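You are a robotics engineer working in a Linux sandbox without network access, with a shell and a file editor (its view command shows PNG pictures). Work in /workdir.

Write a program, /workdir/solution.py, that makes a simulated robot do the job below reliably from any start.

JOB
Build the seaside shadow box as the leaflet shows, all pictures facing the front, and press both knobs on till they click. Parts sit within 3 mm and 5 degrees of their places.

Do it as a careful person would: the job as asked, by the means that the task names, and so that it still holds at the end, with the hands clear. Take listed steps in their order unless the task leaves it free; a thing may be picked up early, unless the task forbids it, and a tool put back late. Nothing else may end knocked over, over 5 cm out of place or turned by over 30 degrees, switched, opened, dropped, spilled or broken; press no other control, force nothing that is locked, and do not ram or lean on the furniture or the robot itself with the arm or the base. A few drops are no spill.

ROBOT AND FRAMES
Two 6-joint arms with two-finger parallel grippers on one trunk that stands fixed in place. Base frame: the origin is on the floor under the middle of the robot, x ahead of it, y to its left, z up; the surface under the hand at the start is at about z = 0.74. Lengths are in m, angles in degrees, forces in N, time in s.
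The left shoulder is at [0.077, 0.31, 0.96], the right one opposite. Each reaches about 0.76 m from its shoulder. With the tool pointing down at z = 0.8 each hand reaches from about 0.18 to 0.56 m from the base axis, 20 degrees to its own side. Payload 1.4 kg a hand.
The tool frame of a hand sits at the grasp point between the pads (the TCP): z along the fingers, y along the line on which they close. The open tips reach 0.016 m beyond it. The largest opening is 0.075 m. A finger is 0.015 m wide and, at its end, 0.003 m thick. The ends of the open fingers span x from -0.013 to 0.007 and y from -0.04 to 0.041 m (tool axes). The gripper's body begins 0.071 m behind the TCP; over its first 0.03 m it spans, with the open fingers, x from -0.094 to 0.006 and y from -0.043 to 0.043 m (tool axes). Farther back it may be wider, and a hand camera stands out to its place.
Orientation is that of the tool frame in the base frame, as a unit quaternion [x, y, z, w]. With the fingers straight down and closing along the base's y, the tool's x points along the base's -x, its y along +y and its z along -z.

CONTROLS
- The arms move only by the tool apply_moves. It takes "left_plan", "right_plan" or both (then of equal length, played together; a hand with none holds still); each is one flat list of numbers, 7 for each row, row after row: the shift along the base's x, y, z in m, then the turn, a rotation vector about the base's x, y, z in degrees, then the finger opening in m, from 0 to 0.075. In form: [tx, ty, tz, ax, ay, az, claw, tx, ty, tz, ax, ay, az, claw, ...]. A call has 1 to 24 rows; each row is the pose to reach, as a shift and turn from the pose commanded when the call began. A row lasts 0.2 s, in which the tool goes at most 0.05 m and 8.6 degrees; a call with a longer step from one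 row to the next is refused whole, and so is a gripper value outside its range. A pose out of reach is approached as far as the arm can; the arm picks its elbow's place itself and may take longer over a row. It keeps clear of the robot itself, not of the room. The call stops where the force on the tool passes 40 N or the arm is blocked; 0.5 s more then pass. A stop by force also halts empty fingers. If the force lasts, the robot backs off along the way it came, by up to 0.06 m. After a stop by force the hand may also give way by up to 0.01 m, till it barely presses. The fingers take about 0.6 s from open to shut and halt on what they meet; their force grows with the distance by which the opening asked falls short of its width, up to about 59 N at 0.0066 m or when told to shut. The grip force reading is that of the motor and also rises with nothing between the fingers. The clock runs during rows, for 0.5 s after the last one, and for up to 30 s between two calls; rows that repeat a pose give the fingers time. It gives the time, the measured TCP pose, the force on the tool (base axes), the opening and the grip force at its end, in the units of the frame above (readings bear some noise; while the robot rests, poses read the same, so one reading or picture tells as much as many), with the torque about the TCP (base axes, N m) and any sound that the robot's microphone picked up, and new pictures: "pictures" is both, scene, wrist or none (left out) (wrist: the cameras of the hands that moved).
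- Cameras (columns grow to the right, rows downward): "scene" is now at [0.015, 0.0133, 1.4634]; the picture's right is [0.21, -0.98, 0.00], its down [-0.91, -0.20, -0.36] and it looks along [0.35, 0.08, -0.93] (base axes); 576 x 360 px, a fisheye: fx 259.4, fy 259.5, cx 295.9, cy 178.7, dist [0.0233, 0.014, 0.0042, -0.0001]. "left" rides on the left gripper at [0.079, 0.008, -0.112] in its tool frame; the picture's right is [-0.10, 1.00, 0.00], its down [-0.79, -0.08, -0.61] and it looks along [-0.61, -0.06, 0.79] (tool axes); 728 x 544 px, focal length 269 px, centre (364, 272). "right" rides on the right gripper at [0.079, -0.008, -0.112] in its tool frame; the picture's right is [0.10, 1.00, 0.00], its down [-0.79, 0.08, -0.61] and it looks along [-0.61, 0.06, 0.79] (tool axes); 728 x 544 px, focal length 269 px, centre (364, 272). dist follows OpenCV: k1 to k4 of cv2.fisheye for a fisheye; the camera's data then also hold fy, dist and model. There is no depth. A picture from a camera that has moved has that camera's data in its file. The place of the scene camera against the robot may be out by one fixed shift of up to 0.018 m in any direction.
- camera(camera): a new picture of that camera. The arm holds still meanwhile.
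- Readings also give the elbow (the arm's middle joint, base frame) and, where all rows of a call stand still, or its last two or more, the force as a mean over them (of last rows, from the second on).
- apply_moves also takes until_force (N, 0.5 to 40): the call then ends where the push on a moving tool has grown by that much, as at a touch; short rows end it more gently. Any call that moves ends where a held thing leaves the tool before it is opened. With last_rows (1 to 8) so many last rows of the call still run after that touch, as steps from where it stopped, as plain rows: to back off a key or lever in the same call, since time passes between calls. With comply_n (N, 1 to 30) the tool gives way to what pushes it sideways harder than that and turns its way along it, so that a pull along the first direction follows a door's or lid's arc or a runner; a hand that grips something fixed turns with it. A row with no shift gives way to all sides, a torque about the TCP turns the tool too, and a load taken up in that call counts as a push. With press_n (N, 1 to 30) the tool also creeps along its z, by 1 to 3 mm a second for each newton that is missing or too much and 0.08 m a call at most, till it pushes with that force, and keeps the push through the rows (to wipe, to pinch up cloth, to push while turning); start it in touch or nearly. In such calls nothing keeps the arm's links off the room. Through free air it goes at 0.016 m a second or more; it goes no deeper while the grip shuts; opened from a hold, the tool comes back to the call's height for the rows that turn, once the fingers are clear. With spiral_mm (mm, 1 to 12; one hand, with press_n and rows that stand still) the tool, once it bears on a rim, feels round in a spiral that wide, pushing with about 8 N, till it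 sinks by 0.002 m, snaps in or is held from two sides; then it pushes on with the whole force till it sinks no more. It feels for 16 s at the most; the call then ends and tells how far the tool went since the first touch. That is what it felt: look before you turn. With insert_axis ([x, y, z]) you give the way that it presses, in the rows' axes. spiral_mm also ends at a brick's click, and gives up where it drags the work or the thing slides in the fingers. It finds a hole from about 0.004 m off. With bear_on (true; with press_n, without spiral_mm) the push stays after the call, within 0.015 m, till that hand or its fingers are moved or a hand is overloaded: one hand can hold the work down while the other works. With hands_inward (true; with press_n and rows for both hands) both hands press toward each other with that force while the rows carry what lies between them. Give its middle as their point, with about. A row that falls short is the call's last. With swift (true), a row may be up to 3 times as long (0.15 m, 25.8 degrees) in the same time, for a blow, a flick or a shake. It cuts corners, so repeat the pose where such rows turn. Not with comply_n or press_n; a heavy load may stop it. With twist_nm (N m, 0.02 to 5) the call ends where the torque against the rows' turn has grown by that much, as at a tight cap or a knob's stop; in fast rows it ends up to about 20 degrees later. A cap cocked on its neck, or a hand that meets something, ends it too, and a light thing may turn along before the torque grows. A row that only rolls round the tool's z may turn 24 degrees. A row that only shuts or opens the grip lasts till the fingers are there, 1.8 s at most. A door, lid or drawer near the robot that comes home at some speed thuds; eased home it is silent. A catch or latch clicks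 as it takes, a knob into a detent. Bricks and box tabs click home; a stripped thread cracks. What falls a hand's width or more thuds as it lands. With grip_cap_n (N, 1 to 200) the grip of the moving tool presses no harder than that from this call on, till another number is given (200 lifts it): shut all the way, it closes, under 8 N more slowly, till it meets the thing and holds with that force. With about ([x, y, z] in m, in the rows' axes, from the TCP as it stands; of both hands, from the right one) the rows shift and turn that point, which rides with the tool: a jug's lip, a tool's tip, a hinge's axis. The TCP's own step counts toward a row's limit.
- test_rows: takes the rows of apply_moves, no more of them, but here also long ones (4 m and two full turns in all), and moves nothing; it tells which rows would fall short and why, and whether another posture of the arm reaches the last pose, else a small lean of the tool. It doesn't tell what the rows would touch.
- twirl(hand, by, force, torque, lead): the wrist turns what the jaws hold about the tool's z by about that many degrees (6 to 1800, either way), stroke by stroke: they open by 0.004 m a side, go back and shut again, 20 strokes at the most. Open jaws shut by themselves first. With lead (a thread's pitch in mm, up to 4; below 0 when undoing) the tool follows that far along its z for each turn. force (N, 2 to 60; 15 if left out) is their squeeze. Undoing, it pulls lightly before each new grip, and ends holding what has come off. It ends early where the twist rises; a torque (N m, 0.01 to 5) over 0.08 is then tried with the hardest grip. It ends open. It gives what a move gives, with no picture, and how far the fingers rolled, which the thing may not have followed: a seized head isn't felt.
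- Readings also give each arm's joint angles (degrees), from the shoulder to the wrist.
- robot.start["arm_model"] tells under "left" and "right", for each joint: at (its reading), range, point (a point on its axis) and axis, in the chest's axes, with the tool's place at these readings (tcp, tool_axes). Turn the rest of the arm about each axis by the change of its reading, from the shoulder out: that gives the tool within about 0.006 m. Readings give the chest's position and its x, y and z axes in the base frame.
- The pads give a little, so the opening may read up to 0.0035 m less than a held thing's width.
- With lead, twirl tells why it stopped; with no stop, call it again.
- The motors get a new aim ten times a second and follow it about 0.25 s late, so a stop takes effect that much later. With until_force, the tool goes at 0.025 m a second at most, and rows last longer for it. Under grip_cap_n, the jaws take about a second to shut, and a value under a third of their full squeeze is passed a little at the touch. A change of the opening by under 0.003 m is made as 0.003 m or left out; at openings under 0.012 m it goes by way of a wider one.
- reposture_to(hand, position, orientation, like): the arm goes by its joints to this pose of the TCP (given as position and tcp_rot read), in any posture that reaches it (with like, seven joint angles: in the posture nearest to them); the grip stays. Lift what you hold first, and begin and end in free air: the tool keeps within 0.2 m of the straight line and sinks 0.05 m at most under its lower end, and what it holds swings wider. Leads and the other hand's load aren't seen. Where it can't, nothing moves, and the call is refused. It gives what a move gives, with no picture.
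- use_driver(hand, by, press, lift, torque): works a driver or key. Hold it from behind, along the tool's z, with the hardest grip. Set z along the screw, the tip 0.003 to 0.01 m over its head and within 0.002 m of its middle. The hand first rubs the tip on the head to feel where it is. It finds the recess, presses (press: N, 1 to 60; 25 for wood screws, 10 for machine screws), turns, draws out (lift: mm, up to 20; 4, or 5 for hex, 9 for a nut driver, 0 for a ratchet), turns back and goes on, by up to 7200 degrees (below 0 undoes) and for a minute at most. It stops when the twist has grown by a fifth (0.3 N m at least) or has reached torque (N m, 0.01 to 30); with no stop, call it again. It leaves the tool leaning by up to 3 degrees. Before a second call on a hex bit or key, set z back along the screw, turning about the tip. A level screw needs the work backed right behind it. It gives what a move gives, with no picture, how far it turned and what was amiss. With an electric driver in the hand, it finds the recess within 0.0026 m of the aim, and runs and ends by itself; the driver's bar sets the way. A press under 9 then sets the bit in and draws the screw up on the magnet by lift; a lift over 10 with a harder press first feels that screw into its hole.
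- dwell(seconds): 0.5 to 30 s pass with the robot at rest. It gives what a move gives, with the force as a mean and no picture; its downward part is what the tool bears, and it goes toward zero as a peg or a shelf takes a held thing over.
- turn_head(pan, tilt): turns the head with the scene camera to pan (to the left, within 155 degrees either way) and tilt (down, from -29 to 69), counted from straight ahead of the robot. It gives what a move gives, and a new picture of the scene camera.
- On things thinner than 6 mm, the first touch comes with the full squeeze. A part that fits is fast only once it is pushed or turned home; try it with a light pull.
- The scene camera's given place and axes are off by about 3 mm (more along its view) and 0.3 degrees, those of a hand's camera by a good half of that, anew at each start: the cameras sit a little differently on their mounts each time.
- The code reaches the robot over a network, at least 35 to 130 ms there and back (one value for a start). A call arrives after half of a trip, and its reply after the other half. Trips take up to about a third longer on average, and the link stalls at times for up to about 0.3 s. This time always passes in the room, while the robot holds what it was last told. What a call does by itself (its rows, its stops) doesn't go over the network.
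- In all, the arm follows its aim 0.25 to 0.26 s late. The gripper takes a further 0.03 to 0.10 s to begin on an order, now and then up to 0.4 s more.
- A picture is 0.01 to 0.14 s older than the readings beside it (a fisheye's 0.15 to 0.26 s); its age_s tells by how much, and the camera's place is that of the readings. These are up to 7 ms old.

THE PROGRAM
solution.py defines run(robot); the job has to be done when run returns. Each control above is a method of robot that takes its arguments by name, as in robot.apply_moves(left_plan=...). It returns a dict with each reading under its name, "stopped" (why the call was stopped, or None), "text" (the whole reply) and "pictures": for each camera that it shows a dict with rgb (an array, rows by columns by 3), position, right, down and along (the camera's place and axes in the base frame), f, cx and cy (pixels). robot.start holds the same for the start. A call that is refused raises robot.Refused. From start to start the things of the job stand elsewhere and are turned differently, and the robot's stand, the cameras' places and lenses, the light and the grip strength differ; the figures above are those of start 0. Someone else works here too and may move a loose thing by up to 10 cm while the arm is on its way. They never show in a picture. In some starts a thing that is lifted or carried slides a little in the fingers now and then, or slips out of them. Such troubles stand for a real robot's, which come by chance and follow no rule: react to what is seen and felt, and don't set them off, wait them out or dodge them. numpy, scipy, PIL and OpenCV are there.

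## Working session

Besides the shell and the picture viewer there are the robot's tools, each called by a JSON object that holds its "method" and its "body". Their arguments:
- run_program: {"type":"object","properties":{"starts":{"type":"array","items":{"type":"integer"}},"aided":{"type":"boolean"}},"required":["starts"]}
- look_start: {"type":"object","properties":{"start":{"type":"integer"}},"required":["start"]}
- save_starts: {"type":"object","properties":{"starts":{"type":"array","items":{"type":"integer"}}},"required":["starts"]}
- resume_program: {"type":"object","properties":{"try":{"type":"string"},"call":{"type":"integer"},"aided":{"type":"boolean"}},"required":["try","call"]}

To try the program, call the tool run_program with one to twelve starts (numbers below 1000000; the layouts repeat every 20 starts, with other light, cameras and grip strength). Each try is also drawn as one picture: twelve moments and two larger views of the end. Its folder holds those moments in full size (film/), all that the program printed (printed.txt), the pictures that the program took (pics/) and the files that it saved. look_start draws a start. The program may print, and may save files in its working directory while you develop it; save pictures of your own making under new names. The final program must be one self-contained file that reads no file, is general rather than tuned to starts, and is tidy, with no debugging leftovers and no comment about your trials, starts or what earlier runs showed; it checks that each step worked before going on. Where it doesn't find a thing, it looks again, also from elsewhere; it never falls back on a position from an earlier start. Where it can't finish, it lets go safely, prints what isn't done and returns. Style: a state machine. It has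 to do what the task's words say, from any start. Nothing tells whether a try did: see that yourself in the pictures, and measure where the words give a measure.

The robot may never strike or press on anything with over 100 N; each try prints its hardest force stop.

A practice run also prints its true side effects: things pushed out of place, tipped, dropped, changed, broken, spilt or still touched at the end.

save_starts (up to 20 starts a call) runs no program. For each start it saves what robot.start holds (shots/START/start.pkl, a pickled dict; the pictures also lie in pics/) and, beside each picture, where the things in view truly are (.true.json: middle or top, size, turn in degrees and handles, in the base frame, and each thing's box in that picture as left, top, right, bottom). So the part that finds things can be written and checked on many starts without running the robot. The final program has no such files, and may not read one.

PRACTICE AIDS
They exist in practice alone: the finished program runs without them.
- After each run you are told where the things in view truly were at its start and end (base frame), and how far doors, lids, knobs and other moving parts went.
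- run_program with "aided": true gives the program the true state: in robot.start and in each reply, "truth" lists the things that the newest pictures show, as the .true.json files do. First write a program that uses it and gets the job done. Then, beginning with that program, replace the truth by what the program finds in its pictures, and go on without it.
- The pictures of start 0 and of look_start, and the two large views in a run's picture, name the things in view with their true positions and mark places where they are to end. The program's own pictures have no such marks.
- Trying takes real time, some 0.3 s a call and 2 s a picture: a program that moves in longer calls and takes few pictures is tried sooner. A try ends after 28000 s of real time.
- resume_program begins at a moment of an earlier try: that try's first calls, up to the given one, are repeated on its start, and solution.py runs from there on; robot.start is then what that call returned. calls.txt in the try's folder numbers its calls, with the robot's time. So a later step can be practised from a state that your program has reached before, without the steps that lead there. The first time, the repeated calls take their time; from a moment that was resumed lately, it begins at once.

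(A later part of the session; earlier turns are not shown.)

```bash
cd /workdir && cat src/70_plan.py
```

```text
# ---------------------------------------------------------------------------
# Planning: grips, where the box should stand, and how to drag it there
# ---------------------------------------------------------------------------
TABLE = Mesh().block((100, 1200), (-900, 900), (640, TABLE_Z / MM), TABLE_COLOUR), np.eye(4)
TRUNK = (Mesh().block((-100, 155), (-490, 490), (700, 865), CHARCOAL).block((-60, 50), (-50, 50), (860, 1500), CHARCOAL)
         .block((0, 120), (240, 360), (860, 1020), CHARCOAL).block((0, 120), (-360, -240), (860, 1020), CHARCOAL),
         np.eye(4))
NEIGHBOURS = Mesh().block((190, 500), (-140, 200), (0, 110), WHITE)
PICK_GAP, RELEASE_GAP, BRUSH = 18 * MM, 8.5 * MM, 3 * MM


def strain(clearance, spare, least=2.0):
    """The cost of a pose with so much clearance and so many degrees to spare; infinite if they are too few."""
    feasible = (np.asarray(clearance) > 1.5 * MM) & (spare > least)
    return np.where(feasible, 0.012 / np.maximum(clearance, MM) + 20 / np.maximum(spare, 1), np.inf)


def level_poses(x, y, yaw):
    """Poses on the table for arrays of places and headings."""
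    x, y, yaw = np.broadcast_arrays(x, y, yaw)
    poses = np.zeros(x.shape + (4, 4))
    poses[..., :3, :3] = spins(np.array([0, 0, 1.0]), np.radians(yaw))
    poses[..., 3] = np.stack([x, y, np.full(x.shape, TABLE_Z), np.ones(x.shape)], -1)
    return poses


def levelled(T):
    return level_poses(T[0, 3], T[1, 3], heading(T))


def with_load(part, held):
    """Probes of the hand and of a part that it holds at a pose."""
    return np.vstack([hand_probes(part.thickness), np.c_[apply(held, part.skin[:, :3]), part.skin[:, 3]]])


def way_in(part, tool, obstacles, held):
    """The clearance on the way down to a tool pose that seats a part, and the height at which that way starts."""
    probes, hand = with_load(part, held), hand_probes(part.thickness + RELEASE_GAP)
    height = part.entry + 0.014
    while height < 0.14 and obstacles.clearance(shift(z=height) @ tool, probes) < 0.014:
        height += 0.007
    return min(obstacles.clearance(shift(z=z) @ tool, hand) for z in np.arange(0, height, 0.02)), height


def apart(first, second):
    """The least gap between two sets of balls."""
    return (np.linalg.norm(first[:, None, :3] - second[:, :3], axis=2) - first[:, 3:] - second[:, 3]).min()


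def camera_ring():
    """Poses all round the origin from which a hand's camera sees it clear of the fingers, and how awkward each is."""
    inward = pose(matrix=np.array([[0, 0, -1], [-1, 0, 0], [0, 1, 0.0]]))
    places = [turn("z", azimuth) @ turn("y", -elevation) @ shift(x=distance) @ inward for azimuth in range(0, 360, 15)
              for elevation in (25, 35, 45, 55, 65, 77) for distance in (0.22, 0.27, 0.32, 0.39)]
    aims = list(itertools.product((0, 30, -30, 60, -60), (0, 27, -27)))
    turned = [turn("z", roll) @ turn("y", pan) @ turn("x", -13 if pan else -19) for roll, pan in aims]
    return (np.array(places)[:, None] @ turned).reshape(-1, 4, 4), np.tile(np.abs(aims) @ (1 / 150, 1 / 60), len(places))


RING, RING_COSTS = camera_ring()


class Floor:
    """How far each place on the table is from the things that stand on it."""
    CELL, CORNER = 0.004, np.array([0.0, -0.9])

    def __init__(self, items, front):
        free = np.ones((450, 250), np.uint8)
        for mesh, T in items:
            corners = (apply(T, mesh.packed().corners)[:, :2] - self.CORNER) / self.CELL
            cv2.fillConvexPoly(free, cv2.convexHull(np.rint(corners).astype(np.int32)), 0)
        free[:, :int(front / self.CELL)] = 0
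        inside = cv2.distanceTransform(1 - free, cv2.DIST_L2, 5)
        self.field = (cv2.distanceTransform(free, cv2.DIST_L2, 5) - inside) * self.CELL

    def clearance(self, thing, poses):
        """The gap round the thing's footprint at each pose."""
        ring = thing.mesh.footprint()[:, :2]
        outline = np.vstack([np.linspace(a, b, 10, endpoint=False) for a, b in zip(ring, np.roll(ring, 1, 0))])
        points = outline @ np.swapaxes(poses[..., :2, :2], -1, -2) + poses[..., None, :2, 3]
        cells = np.clip(np.rint((points - self.CORNER) / self.CELL).astype(int), 0, (249, 449))
        return self.field[cells[..., 1], cells[..., 0]].min(-1)


class Planner:
    """Chooses poses that are within reach and clear of the room."""

    def __init__(self, kit, arms):
        self.kit, self.arms, self.seatings, self.homes = kit, arms, {}, {}

    def obstacles(self, arm=None, without=()):
        """What a hand has to keep clear of; with an arm given, the other arm too."""
        items = [thing.item() for thing in self.kit.things() if thing not in without] + [TABLE, TRUNK]
        if self.homes:
            items.append((NEIGHBOURS, self.homes[self.kit.boards["right"]]))
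        for other in self.arms.values():
            if arm is not None and other is not arm:
                items += other.items() + other.links()
        return Obstacles(items)

    def front(self):
        """How near to the robot the box may come: the table's edge lies a little before the boards."""
        return max(0.18, np.mean([apply(home, (0, -0.14, 0))[0] for home in self.homes.values()]) - 0.055)

    def floor(self, mover):
        riders = self.kit.with_riders(mover)
        items = [thing.item() for thing in self.kit.things() if thing not in riders]
        return Floor(items, self.front() if mover is self.kit.box else 0)

    def opening(self, part, tool, lift):
        """The opening that leaves the most room on both sides of the fingers, on their way up from a part."""
        obstacles = self.obstacles(without=[part])

        def tightness(extra):
            hand = hand_probes(part.thickness + extra)
            outside = min(obstacles.clearance(shift(z=z) @ tool, hand) for z in np.linspace(0, lift, 4))
            return 2 / extra + 1 / max(outside, 0.1 * MM)

        return part.thickness + min((RELEASE_GAP, 12 * MM, PICK_GAP, 24 * MM), key=tightness)

    def pick_options(self, part, least=2.0, move=np.eye(4), grips=None):
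        """For each grip, the cost of taking the part (moved, if a move is given), the grip to use, and the lift."""
        arm, obstacles, options = self.arms[part.side], self.obstacles(without=[part]), []
        if part.parent is arm.tool:
            return [(0.0, inverse(part.local), 0.0)]
        shut, narrow, wide = (hand_probes(part.thickness + extra) for extra in (0, RELEASE_GAP, PICK_GAP))

        def cost_of(tools, spare):
            """Where there is little room the fingers open less, and beside a loose part they may brush a thing."""
            inner = obstacles.clearance(tools[0], shut)
            room = min(inner, *(obstacles.clearance(tool, wide) for tool in tools))
            if room > 6 * MM:
                return strain(room, spare)
            room = min(inner, *(obstacles.clearance(tool, narrow) for tool in tools))
            return min(2 + strain(room, spare), 12 + strain(room + BRUSH * (part.parent is None), spare))

        usable = {option[0] for option in self.seating(part)} if grips is None else range(len(grips))
        for number, (grip, awkward) in enumerate(grips or part.grips):
            lift = max(part.height - apply(grip, PINCH)[2], part.depth) + 0.016
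            best = np.inf, grip, lift
            for turned in part.turns * (number in usable):
                tools = [shift(z=z) @ part.pose() @ turned @ grip for z in (0, lift / 2, lift)]
                spare = arm.solve(move @ tools)[1].min()
                if spare > least:
                    best = min(best, (awkward + cost_of(tools, spare), turned @ grip, lift), key=by_first)
            options.append(best)
        return options

    def pick_costs(self, part, least=2.0, move=np.eye(4)):
        return np.array([cost for cost, _, _ in self.pick_options(part, least, move)])

    def seating(self, part):
        """For each grip and turn of the part: its number, the tool's poses in the box (down and up), and the clearance.

        A part in the hand has just the one grip, which may brush what is round it.
        """
        held = part.parent is self.arms[part.side].tool
        if held or part not in self.seatings:
            earlier = self.kit.parts[:self.kit.parts.index(part)]
            obstacles = Obstacles([(self.kit.box.mesh, np.eye(4))] + [(other.mesh, other.seat) for other in earlier])
            grips, options = [inverse(part.local)] if held else [grip for grip, _ in part.grips], []
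            for (number, grip), turned in itertools.product(enumerate(grips), part.turns):
                tool = part.seat @ turned @ grip
                clearance, height = way_in(part, tool, obstacles, inverse(grip))
                if clearance + BRUSH * held > 1.5 * MM:
                    options.append((number, np.array([tool, shift(z=height) @ tool]), clearance + BRUSH * held))
            if held:
                return options
            self.seatings[part] = options
        return self.seatings[part]

    def build_costs(self, part, picks, boxes, least):
        """The cost of building the part in, for each grip (rows) and each pose of the box (columns)."""
        costs = np.full((len(picks), len(boxes)), np.inf)
        options = sorted(self.seating(part), key=lambda option: picks[option[0]] + 0.012 / option[2])
        for number, tools, clearance in options[:48]:
            if np.isfinite(picks[number]):
                spare = self.arms[part.side].solve(boxes[:, None] @ tools)[1].min(1)
                costs[number] = np.minimum(costs[number], picks[number] + strain(clearance, spare, least))
        return costs

    def seat_option(self, part, held, brush=0.0):
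        """The cost, the seat in the box and the height to start from, for a part held at a pose in the hand."""
        arm, obstacles, best = self.arms[part.side], self.obstacles(without=[part]), (np.inf, part.seat, 0)
        for turned in part.turns:
            tool = self.kit.box.pose() @ part.seat @ turned @ inverse(held)
            if arm.solve(tool)[1] > 1:
                clearance, height = way_in(part, tool, obstacles, held)
                cost = strain(clearance + brush, arm.solve([tool, shift(z=height) @ tool])[1].min(), 1)
                best = min(best, (cost, part.seat @ turned, height), key=by_first)
        return best

    def grip_for(self, part):
        """The best (grip, lift) with which the part can be both taken and built in as things stand, or None."""
        options = self.pick_options(part)
        costs = self.build_costs(part, [cost for cost, _, _ in options], self.kit.box.pose()[None], 3)[:, 0]
        for brush, number in itertools.product((0, BRUSH), np.argsort(costs)[:min(np.isfinite(costs).sum(), 16)]):
            _, grip, lift = options[number]
            if np.isfinite(self.seat_option(part, inverse(grip), brush)[0]):
                return grip, lift
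        return None

    def box_goal(self, parts, inertia=None):
        """A new pose of the box at which as many as can be of the next parts go in with ease, or None.

        With inertia the present pose competes too, by that much cheaper, and None is given if it wins.
        """
        box, here = self.kit.box, self.kit.box.pose()
        middle = np.mean([home[1, 3] for home in self.homes.values()])
        x, y, yaw = (values.ravel() for values in np.meshgrid(
            self.front() + np.arange(0.07, 0.27, 0.01), middle + np.arange(-0.16, 0.17, 0.02), np.arange(0, 360, 7.5)))
        boxes = level_poses(x, y, yaw)
        room, behind = self.floor(box).clearance(box, boxes), Floor([self.kit.leaflet.item()], 0).clearance(box, boxes)
        effort = np.abs(wrap(yaw - heading(here))) / 60 + 8 * np.hypot(x - here[0, 3], y - here[1, 3])
        free = (room > 0.012) & (behind > 0.035) & (effort > 0.1)
        boxes, total = boxes[free], (effort + 0.06 / np.clip(room, MM, 0.05))[free]
        least = np.full(len(boxes), 4.5)
        if inertia is not None:
            boxes, total, least = np.vstack([boxes, [here]]), np.r_[total, -inertia], np.r_[least, 3]
        for part in parts:
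            picks = self.pick_costs(part)
            if np.isinf(picks.min()):
                picks = [3 * awkward for _, awkward in part.grips]
            costs = self.build_costs(part, picks, boxes, least).min(0)
            served = np.isfinite(costs)
            if not served.any():
                if part is parts[0]:
                    return None
                break
            boxes, total, least = boxes[served], (total + 0.4 * costs)[served], least[served]
        goal = boxes[total.argmin()]
        return None if np.array_equal(goal, here) else goal

    def board_goal(self, board, parts):
        """The nearest pose of a board at which its next part, and if can be the rest, are in easy reach; or None."""
        parts = [part for part in parts if part is parts[0] or part.parent is board]
        room = 0.1 + apply(inverse(self.homes[board]), board.pose()[:3, 3])[1]
        if self.kit.lies_on(board, parts[0].pose()[:3, 3]):
            for wanted, least, pull in itertools.product((parts, parts[:1]), (11, 7), np.arange(0.02, room, 0.01)):
                goal = board.pose() @ shift(y=-pull)
                move = goal @ inverse(board.pose())
                if all(np.isfinite(self.pick_costs(part, least, move).min()) for part in wanted):
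                    return goal
        return None

    def track(self, thing, goal):
        """Level poses along which the thing slides to a goal with room around it."""
        start, floor = thing.pose(), self.floor(thing)
        a, b, arc = start[:2, 3], goal[:2, 3], wrap(heading(goal) - heading(start))
        offsets = np.stack(np.meshgrid(*[np.arange(-0.12, 0.121, 0.02)] * 2), -1).reshape(-1, 2)
        vias, shares, best = (a + b) / 2 + offsets, np.linspace(0, 3, 37), (np.inf, None)
        ends = floor.clearance(thing, np.array([start, goal]))
        needed = np.minimum(0.025, np.minimum(ends[0] + 0.015 * shares, ends[1] + 0.015 * shares[::-1]) - 0.004)
        pull = np.interp(shares, range(4), (0, 1, 1, 0))[:, None]
        places = np.where(shares[:, None] < 1.5, a, b) * (1 - pull) + vias[:, None] * pull
        for first, second in ((0.5, 0.5), (0.25, 0.75), (0, 1), (0, 0.5), (0.5, 1), (0, 0), (1, 1)):
            yaws = heading(start) + arc * np.interp(shares, range(4), (0, first, second, 1))
            poses = level_poses(places[..., 0], places[..., 1], yaws)
            costs = (np.linalg.norm(vias - a, axis=1) + np.linalg.norm(vias - b, axis=1) + 0.1 * np.hypot(*offsets.T)
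                     + 20 * np.maximum(needed - floor.clearance(thing, poses), 0).max(1))
            best = min(best, (costs.min(), poses[costs.argmin()]), key=by_first)
        return best[1]

    def haul(self, thing, track):
        """How to drag a thing along as much of a track as can be: arm, grip, thickness, and number of poses."""
        free = [arm for arm in self.arms.values() if arm.opening > 0]
        riders = self.kit.with_riders(thing)
        holds = [(place, thickness, None, 0) for place, thickness in self.kit.handles[thing]]
        holds += [(part.local @ at(x, 0, 70), part.thickness, part, 4) for part in riders[1:]
                  if part.depth == HOLDER_DEPTH * MM for x in (0, 22, -22)]
        if self.kit.lid in riders and thing is self.kit.box:
            holds.append((self.kit.lid.local @ at(0, 0, 15), self.kit.lid.thickness, self.kit.lid, 8))
        room, best = self.obstacles(without=riders), (np.inf, None)
        for place, thickness, rider, extra in holds:
            own, hand = Obstacles([other.item() for other in riders if other is not rider]), hand_probes(thickness + PICK_GAP)
            for (grip, awkward), arm in itertools.product(grips_at(place, leans=(0, 20, -20)), free):
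                angles, spare = arm.solve(track @ grip)
                spare = np.minimum.accumulate(np.minimum(spare, arm.solve(shift(z=0.035) @ track @ grip)[1]))
                smooth = np.cumprod(np.abs(np.diff(angles, axis=0, prepend=angles[:1])).max(1) < 60) > 0
                count = int(((spare > 3) & smooth).sum())
                if count > 3 and 2 * (len(track) - count) < best[0]:
                    clearance = min([own.clearance(shift(z=z) @ thing.pose() @ grip, hand) for z in (0, 0.02)]
                                    + [room.clearance(T @ grip, hand) - 0.004 for T in track[:count:4]])
                    cost = 2 * (len(track) - count) + extra + awkward + strain(clearance, spare[count - 1])
                    best = min(best, (cost, (arm, grip, thickness, count)), key=by_first)
        return best[1]

    def viewpoints(self, arm, point, costs, company):
        """Tool poses, the best first, from which a hand's camera sees a point and its arm keeps off some balls.

        costs tells how much each place of the camera's ring is disliked.
        """
        tools = shift(*point) @ RING @ inverse(arm.camera.local)
        angles, spare = arm.solve(tools)
        costs = np.where(spare > 6, costs + RING_COSTS + 4 / np.maximum(spare, 6), np.inf)
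        sights = point + np.linspace(0.2, 0.9, 8)[:, None, None] * RING[:, :3, 3]
        hidden = Obstacles([TRUNK]).distances(sights.reshape(-1, 3)).min(0).reshape(len(sights), -1).min(0) < 0.025
        costs, obstacles, hand, used = costs + 3 * hidden, self.obstacles(), hand_probes(arm.opening), set()
        for k in np.argsort(costs)[:np.isfinite(costs).sum()]:
            place = tuple(RING[k, :3, 3].round(3))
            if place not in used and obstacles.clearance(tools[k], hand) > 0.035:
                if apart(arm.balls(angles[k]), company) > 0.06:
                    used.add(place)
                    yield tools[k]

    def overlooks(self, arm, place, distance=0.32, steepness=0.9):
        """Tool poses from which a hand's camera looks down on a place, from about a distance and a sine of elevation."""
        distances = np.linalg.norm(RING[:, :3, 3], axis=1)
        costs = np.abs(distances - distance) / 0.05 + np.abs(RING[:, 2, 3] / distances - steepness) / 0.1
        other = next(other for other in self.arms.values() if other is not arm)
        return self.viewpoints(arm, np.add(place, (0, 0, 0.03)), costs, other.balls(other.joints.angles))

    def lookouts(self, arm, holder, part, seated):
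        """Tool poses, the best first, from which a free hand's camera sees the face of a plate in the other hand.

        It is to be seen where it is, and also with the holder's tool at the pose that seats it.
        """
        tools = holder.pose(), seated
        company = np.vstack([holder.balls(angles) for angles in holder.solve(tools)[0]])
        scenery = [thing.item() for thing in self.kit.things() if thing is not part] + holder.links() + [TRUNK]
        point = np.mean([apply(tool @ part.local, (0, 0, part.height / 2)) for tool in tools], 0)
        places = RING[:, :3, 3]
        facing = -places @ part.pose()[:3, 1] / (places ** 2).sum(1)
        costs = -2 * np.maximum(facing, -0.8 * facing) - 4 * np.minimum(arm.outward * places[:, 1], 0.05)

        def merit(tool):
            camera, areas = tool @ arm.camera.local, []
            for held in tools:
                items = [(part.mesh, held @ part.local), *hand_items(held, holder.width), *hand_items(tool, arm.width)]
                areas.append((render(items + scenery, camera, arm.lens.scaled(0.4), 1)[1] == 0).sum())
            return (areas[0] + 0.5 * areas[1]) * (1 if (camera[:3, 3] - point) @ part.pose()[:3, 1] < 0 else 0.7)

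        found = [(merit(tool), tool) for tool in itertools.islice(self.viewpoints(arm, point, costs, company), 8)]
        if apart(arm.balls(arm.joints.angles), company) > 0.05:
            found.append((1.4 * merit(arm.pose()), arm.pose()))
        return [tool for merit, tool in sorted(found, key=lambda pair: -pair[0]) if merit > 0]
```

```bash
cd /workdir && cat src/75_crew.py
```

```text
# ---------------------------------------------------------------------------
# Both arms together: looking at things, getting to them, taking hold of them
# ---------------------------------------------------------------------------
class Crew:
    """The arms, the cameras, and what is believed of the things on the table."""

    def __init__(self, robot):
        self.robot, self.belief = robot, Belief()
        self.arms = {side: Arm(robot, self.belief, side) for side in ("left", "right")}
        self.head = self.belief.add(Thing("head camera", None, None, np.eye(4)), sigmas(10, 0.3))
        self.kit = Kit(self.belief)
        self.plan = Planner(self.kit, self.arms)

    def other(self, arm):
        return next(other for other in self.arms.values() if other is not arm)

    def load(self, arm):
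        return next((part for part in self.kit.parts if part.parent is arm.tool), None)

    def held(self):
        """The part that is in either hand, if any."""
        return next(filter(None, map(self.load, self.arms.values())), None)

    def free_first(self, arms):
        return sorted(arms, key=lambda arm: self.load(arm) is not None)

    def screens(self):
        return [item for arm in self.arms.values() for item in arm.items() + arm.links()] + [TRUNK]

    def snap(self, arm):
        """A new view from a hand's camera."""
        shot = self.robot.camera(camera=arm.side)["pictures"][arm.side]
        arm.joints.read(camera_pose(shot) @ inverse(arm.mount))
        return View(self.belief, hand_picture(shot), arm.camera, self.screens)

    def overview(self, pan, tilt):
        """A new view from the scene camera."""
        picture, place = overhead_picture(self.robot.turn_head(pan=pan, tilt=tilt)["pictures"]["scene"])
        self.belief.put(self.head, None, place, sigmas(10, 0.3))
        return View(self.belief, picture, self.head)

    def views(self):
        """Views of the whole table: from the head at several gazes, then from each free hand."""
        for gaze in ((0, 58), (15, 62), (-15, 62), (0, 48)):
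            yield self.overview(*gaze)
        for arm in self.arms.values():
            for y in (0.3, 0.05):
                if not self.load(arm) and self.visit(arm, self.plan.overlooks(arm, (0.4, y * arm.outward, TABLE_Z))):
                    yield self.snap(arm)
            self.park(arm)

    def study(self, view, anchor, without=None):
        """Fits the belief to the things that stand on the table, the anchor first. Gives each one's Match."""
        things, unused = self.kit.things(), (without, self.kit.leaflet, self.kit.pane, self.held())
        aside = [thing for thing in things if thing in unused]
        return view.study([anchor] + [thing for thing in things if thing not in (anchor, *aside)], aside)

    def locate(self, view, anchor, without=None):
        """Studies a hand camera's view. Gives a merit: 0 if the anchor is not in it, over 1 if all matches well.

        If things match poorly, the hand may be farther off than was thought, or the anchor may have been moved.
        """
        before = self.belief.state()
        best = 0, before
        for attempt in range(3):
            self.belief.restore(before)
            if attempt == 1:
                self.belief.loosen(view.camera.parent, sigmas(5, 1.5))
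            if attempt == 2 and not self.kit.seek(view, anchor, anchor.pose()[:3, 3], 0.12):
                break
            matches = self.study(view, anchor, without)
            merit = matches[anchor].seen * (matches[anchor].share + overall(matches) - 0.1 * attempt)
            best = max(best, (merit, self.belief.state()), key=by_first)
            if matches[anchor].clear and overall(matches) >= 0.5:
                break
        self.belief.restore(best[1])
        return best[0]

    def look(self, arm, anchor, without=None):
        """A studied view from a hand's camera, and whether the anchor is in it.

        A picture that surprises may show the arm still on its way, so it is taken again at rest.
        """
        before, expected = self.belief.state(), inverse(arm.pose()) @ anchor.pose()
        view = self.snap(arm)
        merit = self.locate(view, anchor, without)
        if merit < 0.95 or not within(inverse(arm.pose()) @ anchor.pose(), expected, 0.01, 3):
            self.belief.restore(before)
            arm.wait()
            view = self.snap(arm)
            merit = self.locate(view, anchor, without)
        return view, merit > 0

    def spot(self, view, part):
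        """Fits one part to a view, and gives its Match. A loose part is searched for if it has been moved."""
        others = [thing for thing in self.kit.things() if thing is not part]
        if part.parent is None:
            self.belief.loosen(part, flat(1.5, 0.1 if part in self.kit.knobs else 1))
            match = view.study([part], others, axis=np.array([0, 0, 1.0]))[part]
            if not match.clear and self.kit.seek(view, part, part.pose()[:3, 3], 0.12):
                match = view.study([part], others)[part]
            return match
        own = view.camera is self.arms[part.side].camera
        if part is self.kit.pane and own:
            return Match()
        if part is self.held() and part.upright:
            return view.study([part], others, 0)[part] if own else self.spot_held(view, part, others)
        return view.study([part], others, None, (part.parent if part is self.held() else part).pose()[:3, 1])[part]

    def spot_held(self, view, plate, others):
        """Fits a plate in the other hand to a view. If it matches poorly, it may have slid down between the pads."""
        before, axis = self.belief.state(), plate.parent.pose()[:3, 1]
        best = 0, Match(), before
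        for slide in (None, 0, 4 * MM, 8 * MM, 12 * MM):
            self.belief.restore(before)
            plate.local = plate.local @ shift(z=-(slide or 0))
            match = view.study([plate], others, None if slide is None else 0, axis)[plate]
            flush = abs(plate.local[1, 1]) > np.cos(np.radians(3.5))
            if match.seen and flush and (match.clear or not slide):
                best = max(best, (match.share - 0.1 * bool(slide), match, self.belief.state()), key=by_first)
            if best[0] > 0.72:
                break
        self.belief.restore(best[2])
        return best[1]

    def fit_lean(self, view, cutout):
        """Fits a cutout in the box to a view. It may stand upright, lean on a wall of its socket, or be wedged in it."""
        others = [thing for thing in self.kit.things() if thing is not cutout]
        before = self.belief.state()
        best = 0, before
        for angles in ((0, 2.5, -2.5, 5, -5), (8, -8, 11, -11, 14, -14)):
            for angle in angles * (best[0] == 0):
                self.belief.restore(before)
                self.belief.put(cutout, self.kit.box, cutout.seat @ turn("x", angle), IN_SLOT)
                self.belief.loosen(cutout, sigmas((0, 0.1, 0.2), 0) * max(abs(angle) - 5, 0))
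                match = view.study([cutout], others, 0)[cutout]
                best = max(best, (match.share * match.clear - 0.03 * (angle != 0), self.belief.state()), key=by_first)
        self.belief.restore(best[1])

    def sight(self, arm, thing):
        """Looks at a thing, or at what it stands in, and makes sure that it is there."""
        base = thing.parent or thing
        if base in self.kit.parts:
            view, _ = self.look(arm, self.kit.nearest(base.pose()[:3, 3]), base)
            found = self.spot(view, base).seen
        else:
            view, found = self.look(arm, base)
        if not found:
            raise Trouble(f"the {thing.name} is not in sight")
        return view

    def find_fingers(self, arm, view):
        """Fits the camera's place on the hand to the outline of the open fingers."""
        arm.tool.mesh = arm.fingers()
        close_up = View(self.belief, view.picture, arm.camera, lambda: arm.items()[2:])
        return close_up.study([arm.tool], self.kit.things(), doubt=3)[arm.tool].seen

    def reach(self, arm, goal, opening=None):
        """Takes a hand to a pose if there is a way that is clear of the room and of the other arm. Tells whether."""
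        part, other = self.load(arm), self.other(arm)
        if within(arm.pose(), goal, 0.001, 0.3) and opening in (None, arm.opening):
            return True
        probes = with_load(part, part.local) if part else hand_probes(max(arm.opening, opening or 0))
        company = other.balls(other.joints.angles)
        room = min(0.04, apart(arm.balls(arm.joints.angles), company) - 0.005)
        if apart(arm.balls(arm.solve(goal)[0]), company) > room:
            for path in itertools.islice(arm.routes(goal, self.plan.obstacles(arm, [part]), probes), 12):
                if all(apart(arm.balls(angles), company) > room for angles in path):
                    arm.drive(path, opening=opening, rest=2)
                    return True
        return False

    def visit(self, arm, goals):
        """Takes a hand to the first of some poses that it can reach. Tells whether there was one."""
        return any(self.reach(arm, goal) for goal in itertools.islice(goals, 6))

    def parked(self, arm):
        return gap(arm.pose(), arm.berth)[0] < 0.04

    def park(self, *arms):
        """Draws arms back beside their shoulders, where they are out of the way."""
        for arm in self.free_first(arms) * 2:
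            if not self.parked(arm):
                self.reach(arm, arm.berth)
        if not all(map(self.parked, arms)):
            raise Trouble("there is no clear way back for the hands")

    def travel(self, arm, goal, opening=None):
        """Takes a hand to a pose; the other arm is parked if it is in the way."""
        if not self.reach(arm, goal, opening):
            self.park(self.other(arm))
            if not self.reach(arm, goal, opening):
                raise Trouble(f"there is no clear way for the {arm.side} hand")

    def creep(self, arm, step, enough):
        """Moves a hand straight up or down, as far as it reaches, till the clearance round it is enough."""
        part, height = self.load(arm), 0
        probes = with_load(part, part.local) if part else hand_probes(arm.opening)
        obstacles = self.plan.obstacles(arm, [part])
        while abs(height) < 0.3 and not enough(obstacles.clearance(shift(z=height) @ arm.pose(), probes)):
            if arm.solve(shift(z=height + step) @ arm.pose())[1] < 1:
                break
            height += step
        if height:
            arm.rise(height, pace=0.005)

    def back_off(self, arm):
        if not self.parked(arm):
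            self.creep(arm, 0.01, lambda clearance: clearance > 0.02)

    def let_go(self, arm):
        if arm.opening == 0:
            arm.jaws(arm.width + 0.012)
        if self.load(arm):
            self.belief.attach(self.load(arm), None)

    def take_hold(self, arm, thing, grip, lift, thickness, opening):
        """Closes the hand on a thing at a grip in its frame. Gives False if the thing has moved away meanwhile."""
        aimed = thing.pose() @ grip
        self.travel(arm, shift(z=lift) @ aimed, opening)
        self.sight(arm, thing)
        if not within(thing.pose() @ grip, aimed, 0.012, 8):
            return False
        aimed, across = thing.pose() @ grip, (opening - thickness) / MM / 9
        arm.settle(shift(z=lift) @ aimed, PINCH, sigmas((3, across, 6), 1.5), 4)
        arm.glide([shift(z=0.002) @ aimed], pace=0.006)
        if arm.error(aimed, PINCH)[0][2] < -0.011:
            arm.rise(lift)
            raise Trouble(f"the fingers have come down on something by the {thing.name}")
        self.sight(arm, thing)
        if not within(thing.pose() @ grip, aimed, 0.006, 6):
            arm.rise(lift)
            return False
        for higher in (0, 2.5 * MM):
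            arm.settle(shift(z=higher) @ thing.pose() @ grip, PINCH, sigmas((1.5, 0.7, 1.5), (1.0, 1.5, 0.7)), 6)
            arm.jaws(0.0)
            if arm.holds(thickness):
                return True
            closed = arm.width
            arm.jaws(opening)
            self.sight(arm, thing)
            if closed < thickness or not within(thing.pose() @ grip, aimed, 0.006, 6):
                break
        raise Trouble(f"the fingers closed to {closed / MM:.1f} mm on the {thing.name}")

    def loosen_in_hand(self, part, mm, degrees):
        """The held part may have slid in the fingers by so much, along and about the tool's axes."""
        self.belief.loosen(part, sigmas(mm, degrees), inverse(part.local) @ shift(*PINCH))

    def post_watcher(self, fitting):
        """Brings the free hand's camera to where it sees the face of the held plate. Tells whether it does."""
        watcher = self.other(fitting.arm)
        posts = iter(self.plan.lookouts(watcher, fitting.arm, fitting.part, fitting.aim(0)))
        for _ in range(3):
            if self.visit(watcher, posts):
                view, found = self.look(watcher, fitting.base)
                if found and self.spot(view, fitting.part).seen:
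                    return True
        return False

    def check(self, fitting, eyes):
        """Looks at a part and its base with the cameras of some arms. Gives the part's Match in each picture."""
        matches = []
        for arm in eyes:
            view, found = self.look(arm, fitting.base, fitting.part)
            if found:
                matches.append(self.spot(view, fitting.part))
        if not matches:
            raise Trouble(f"the {fitting.base.name} is not in sight")
        return matches
```

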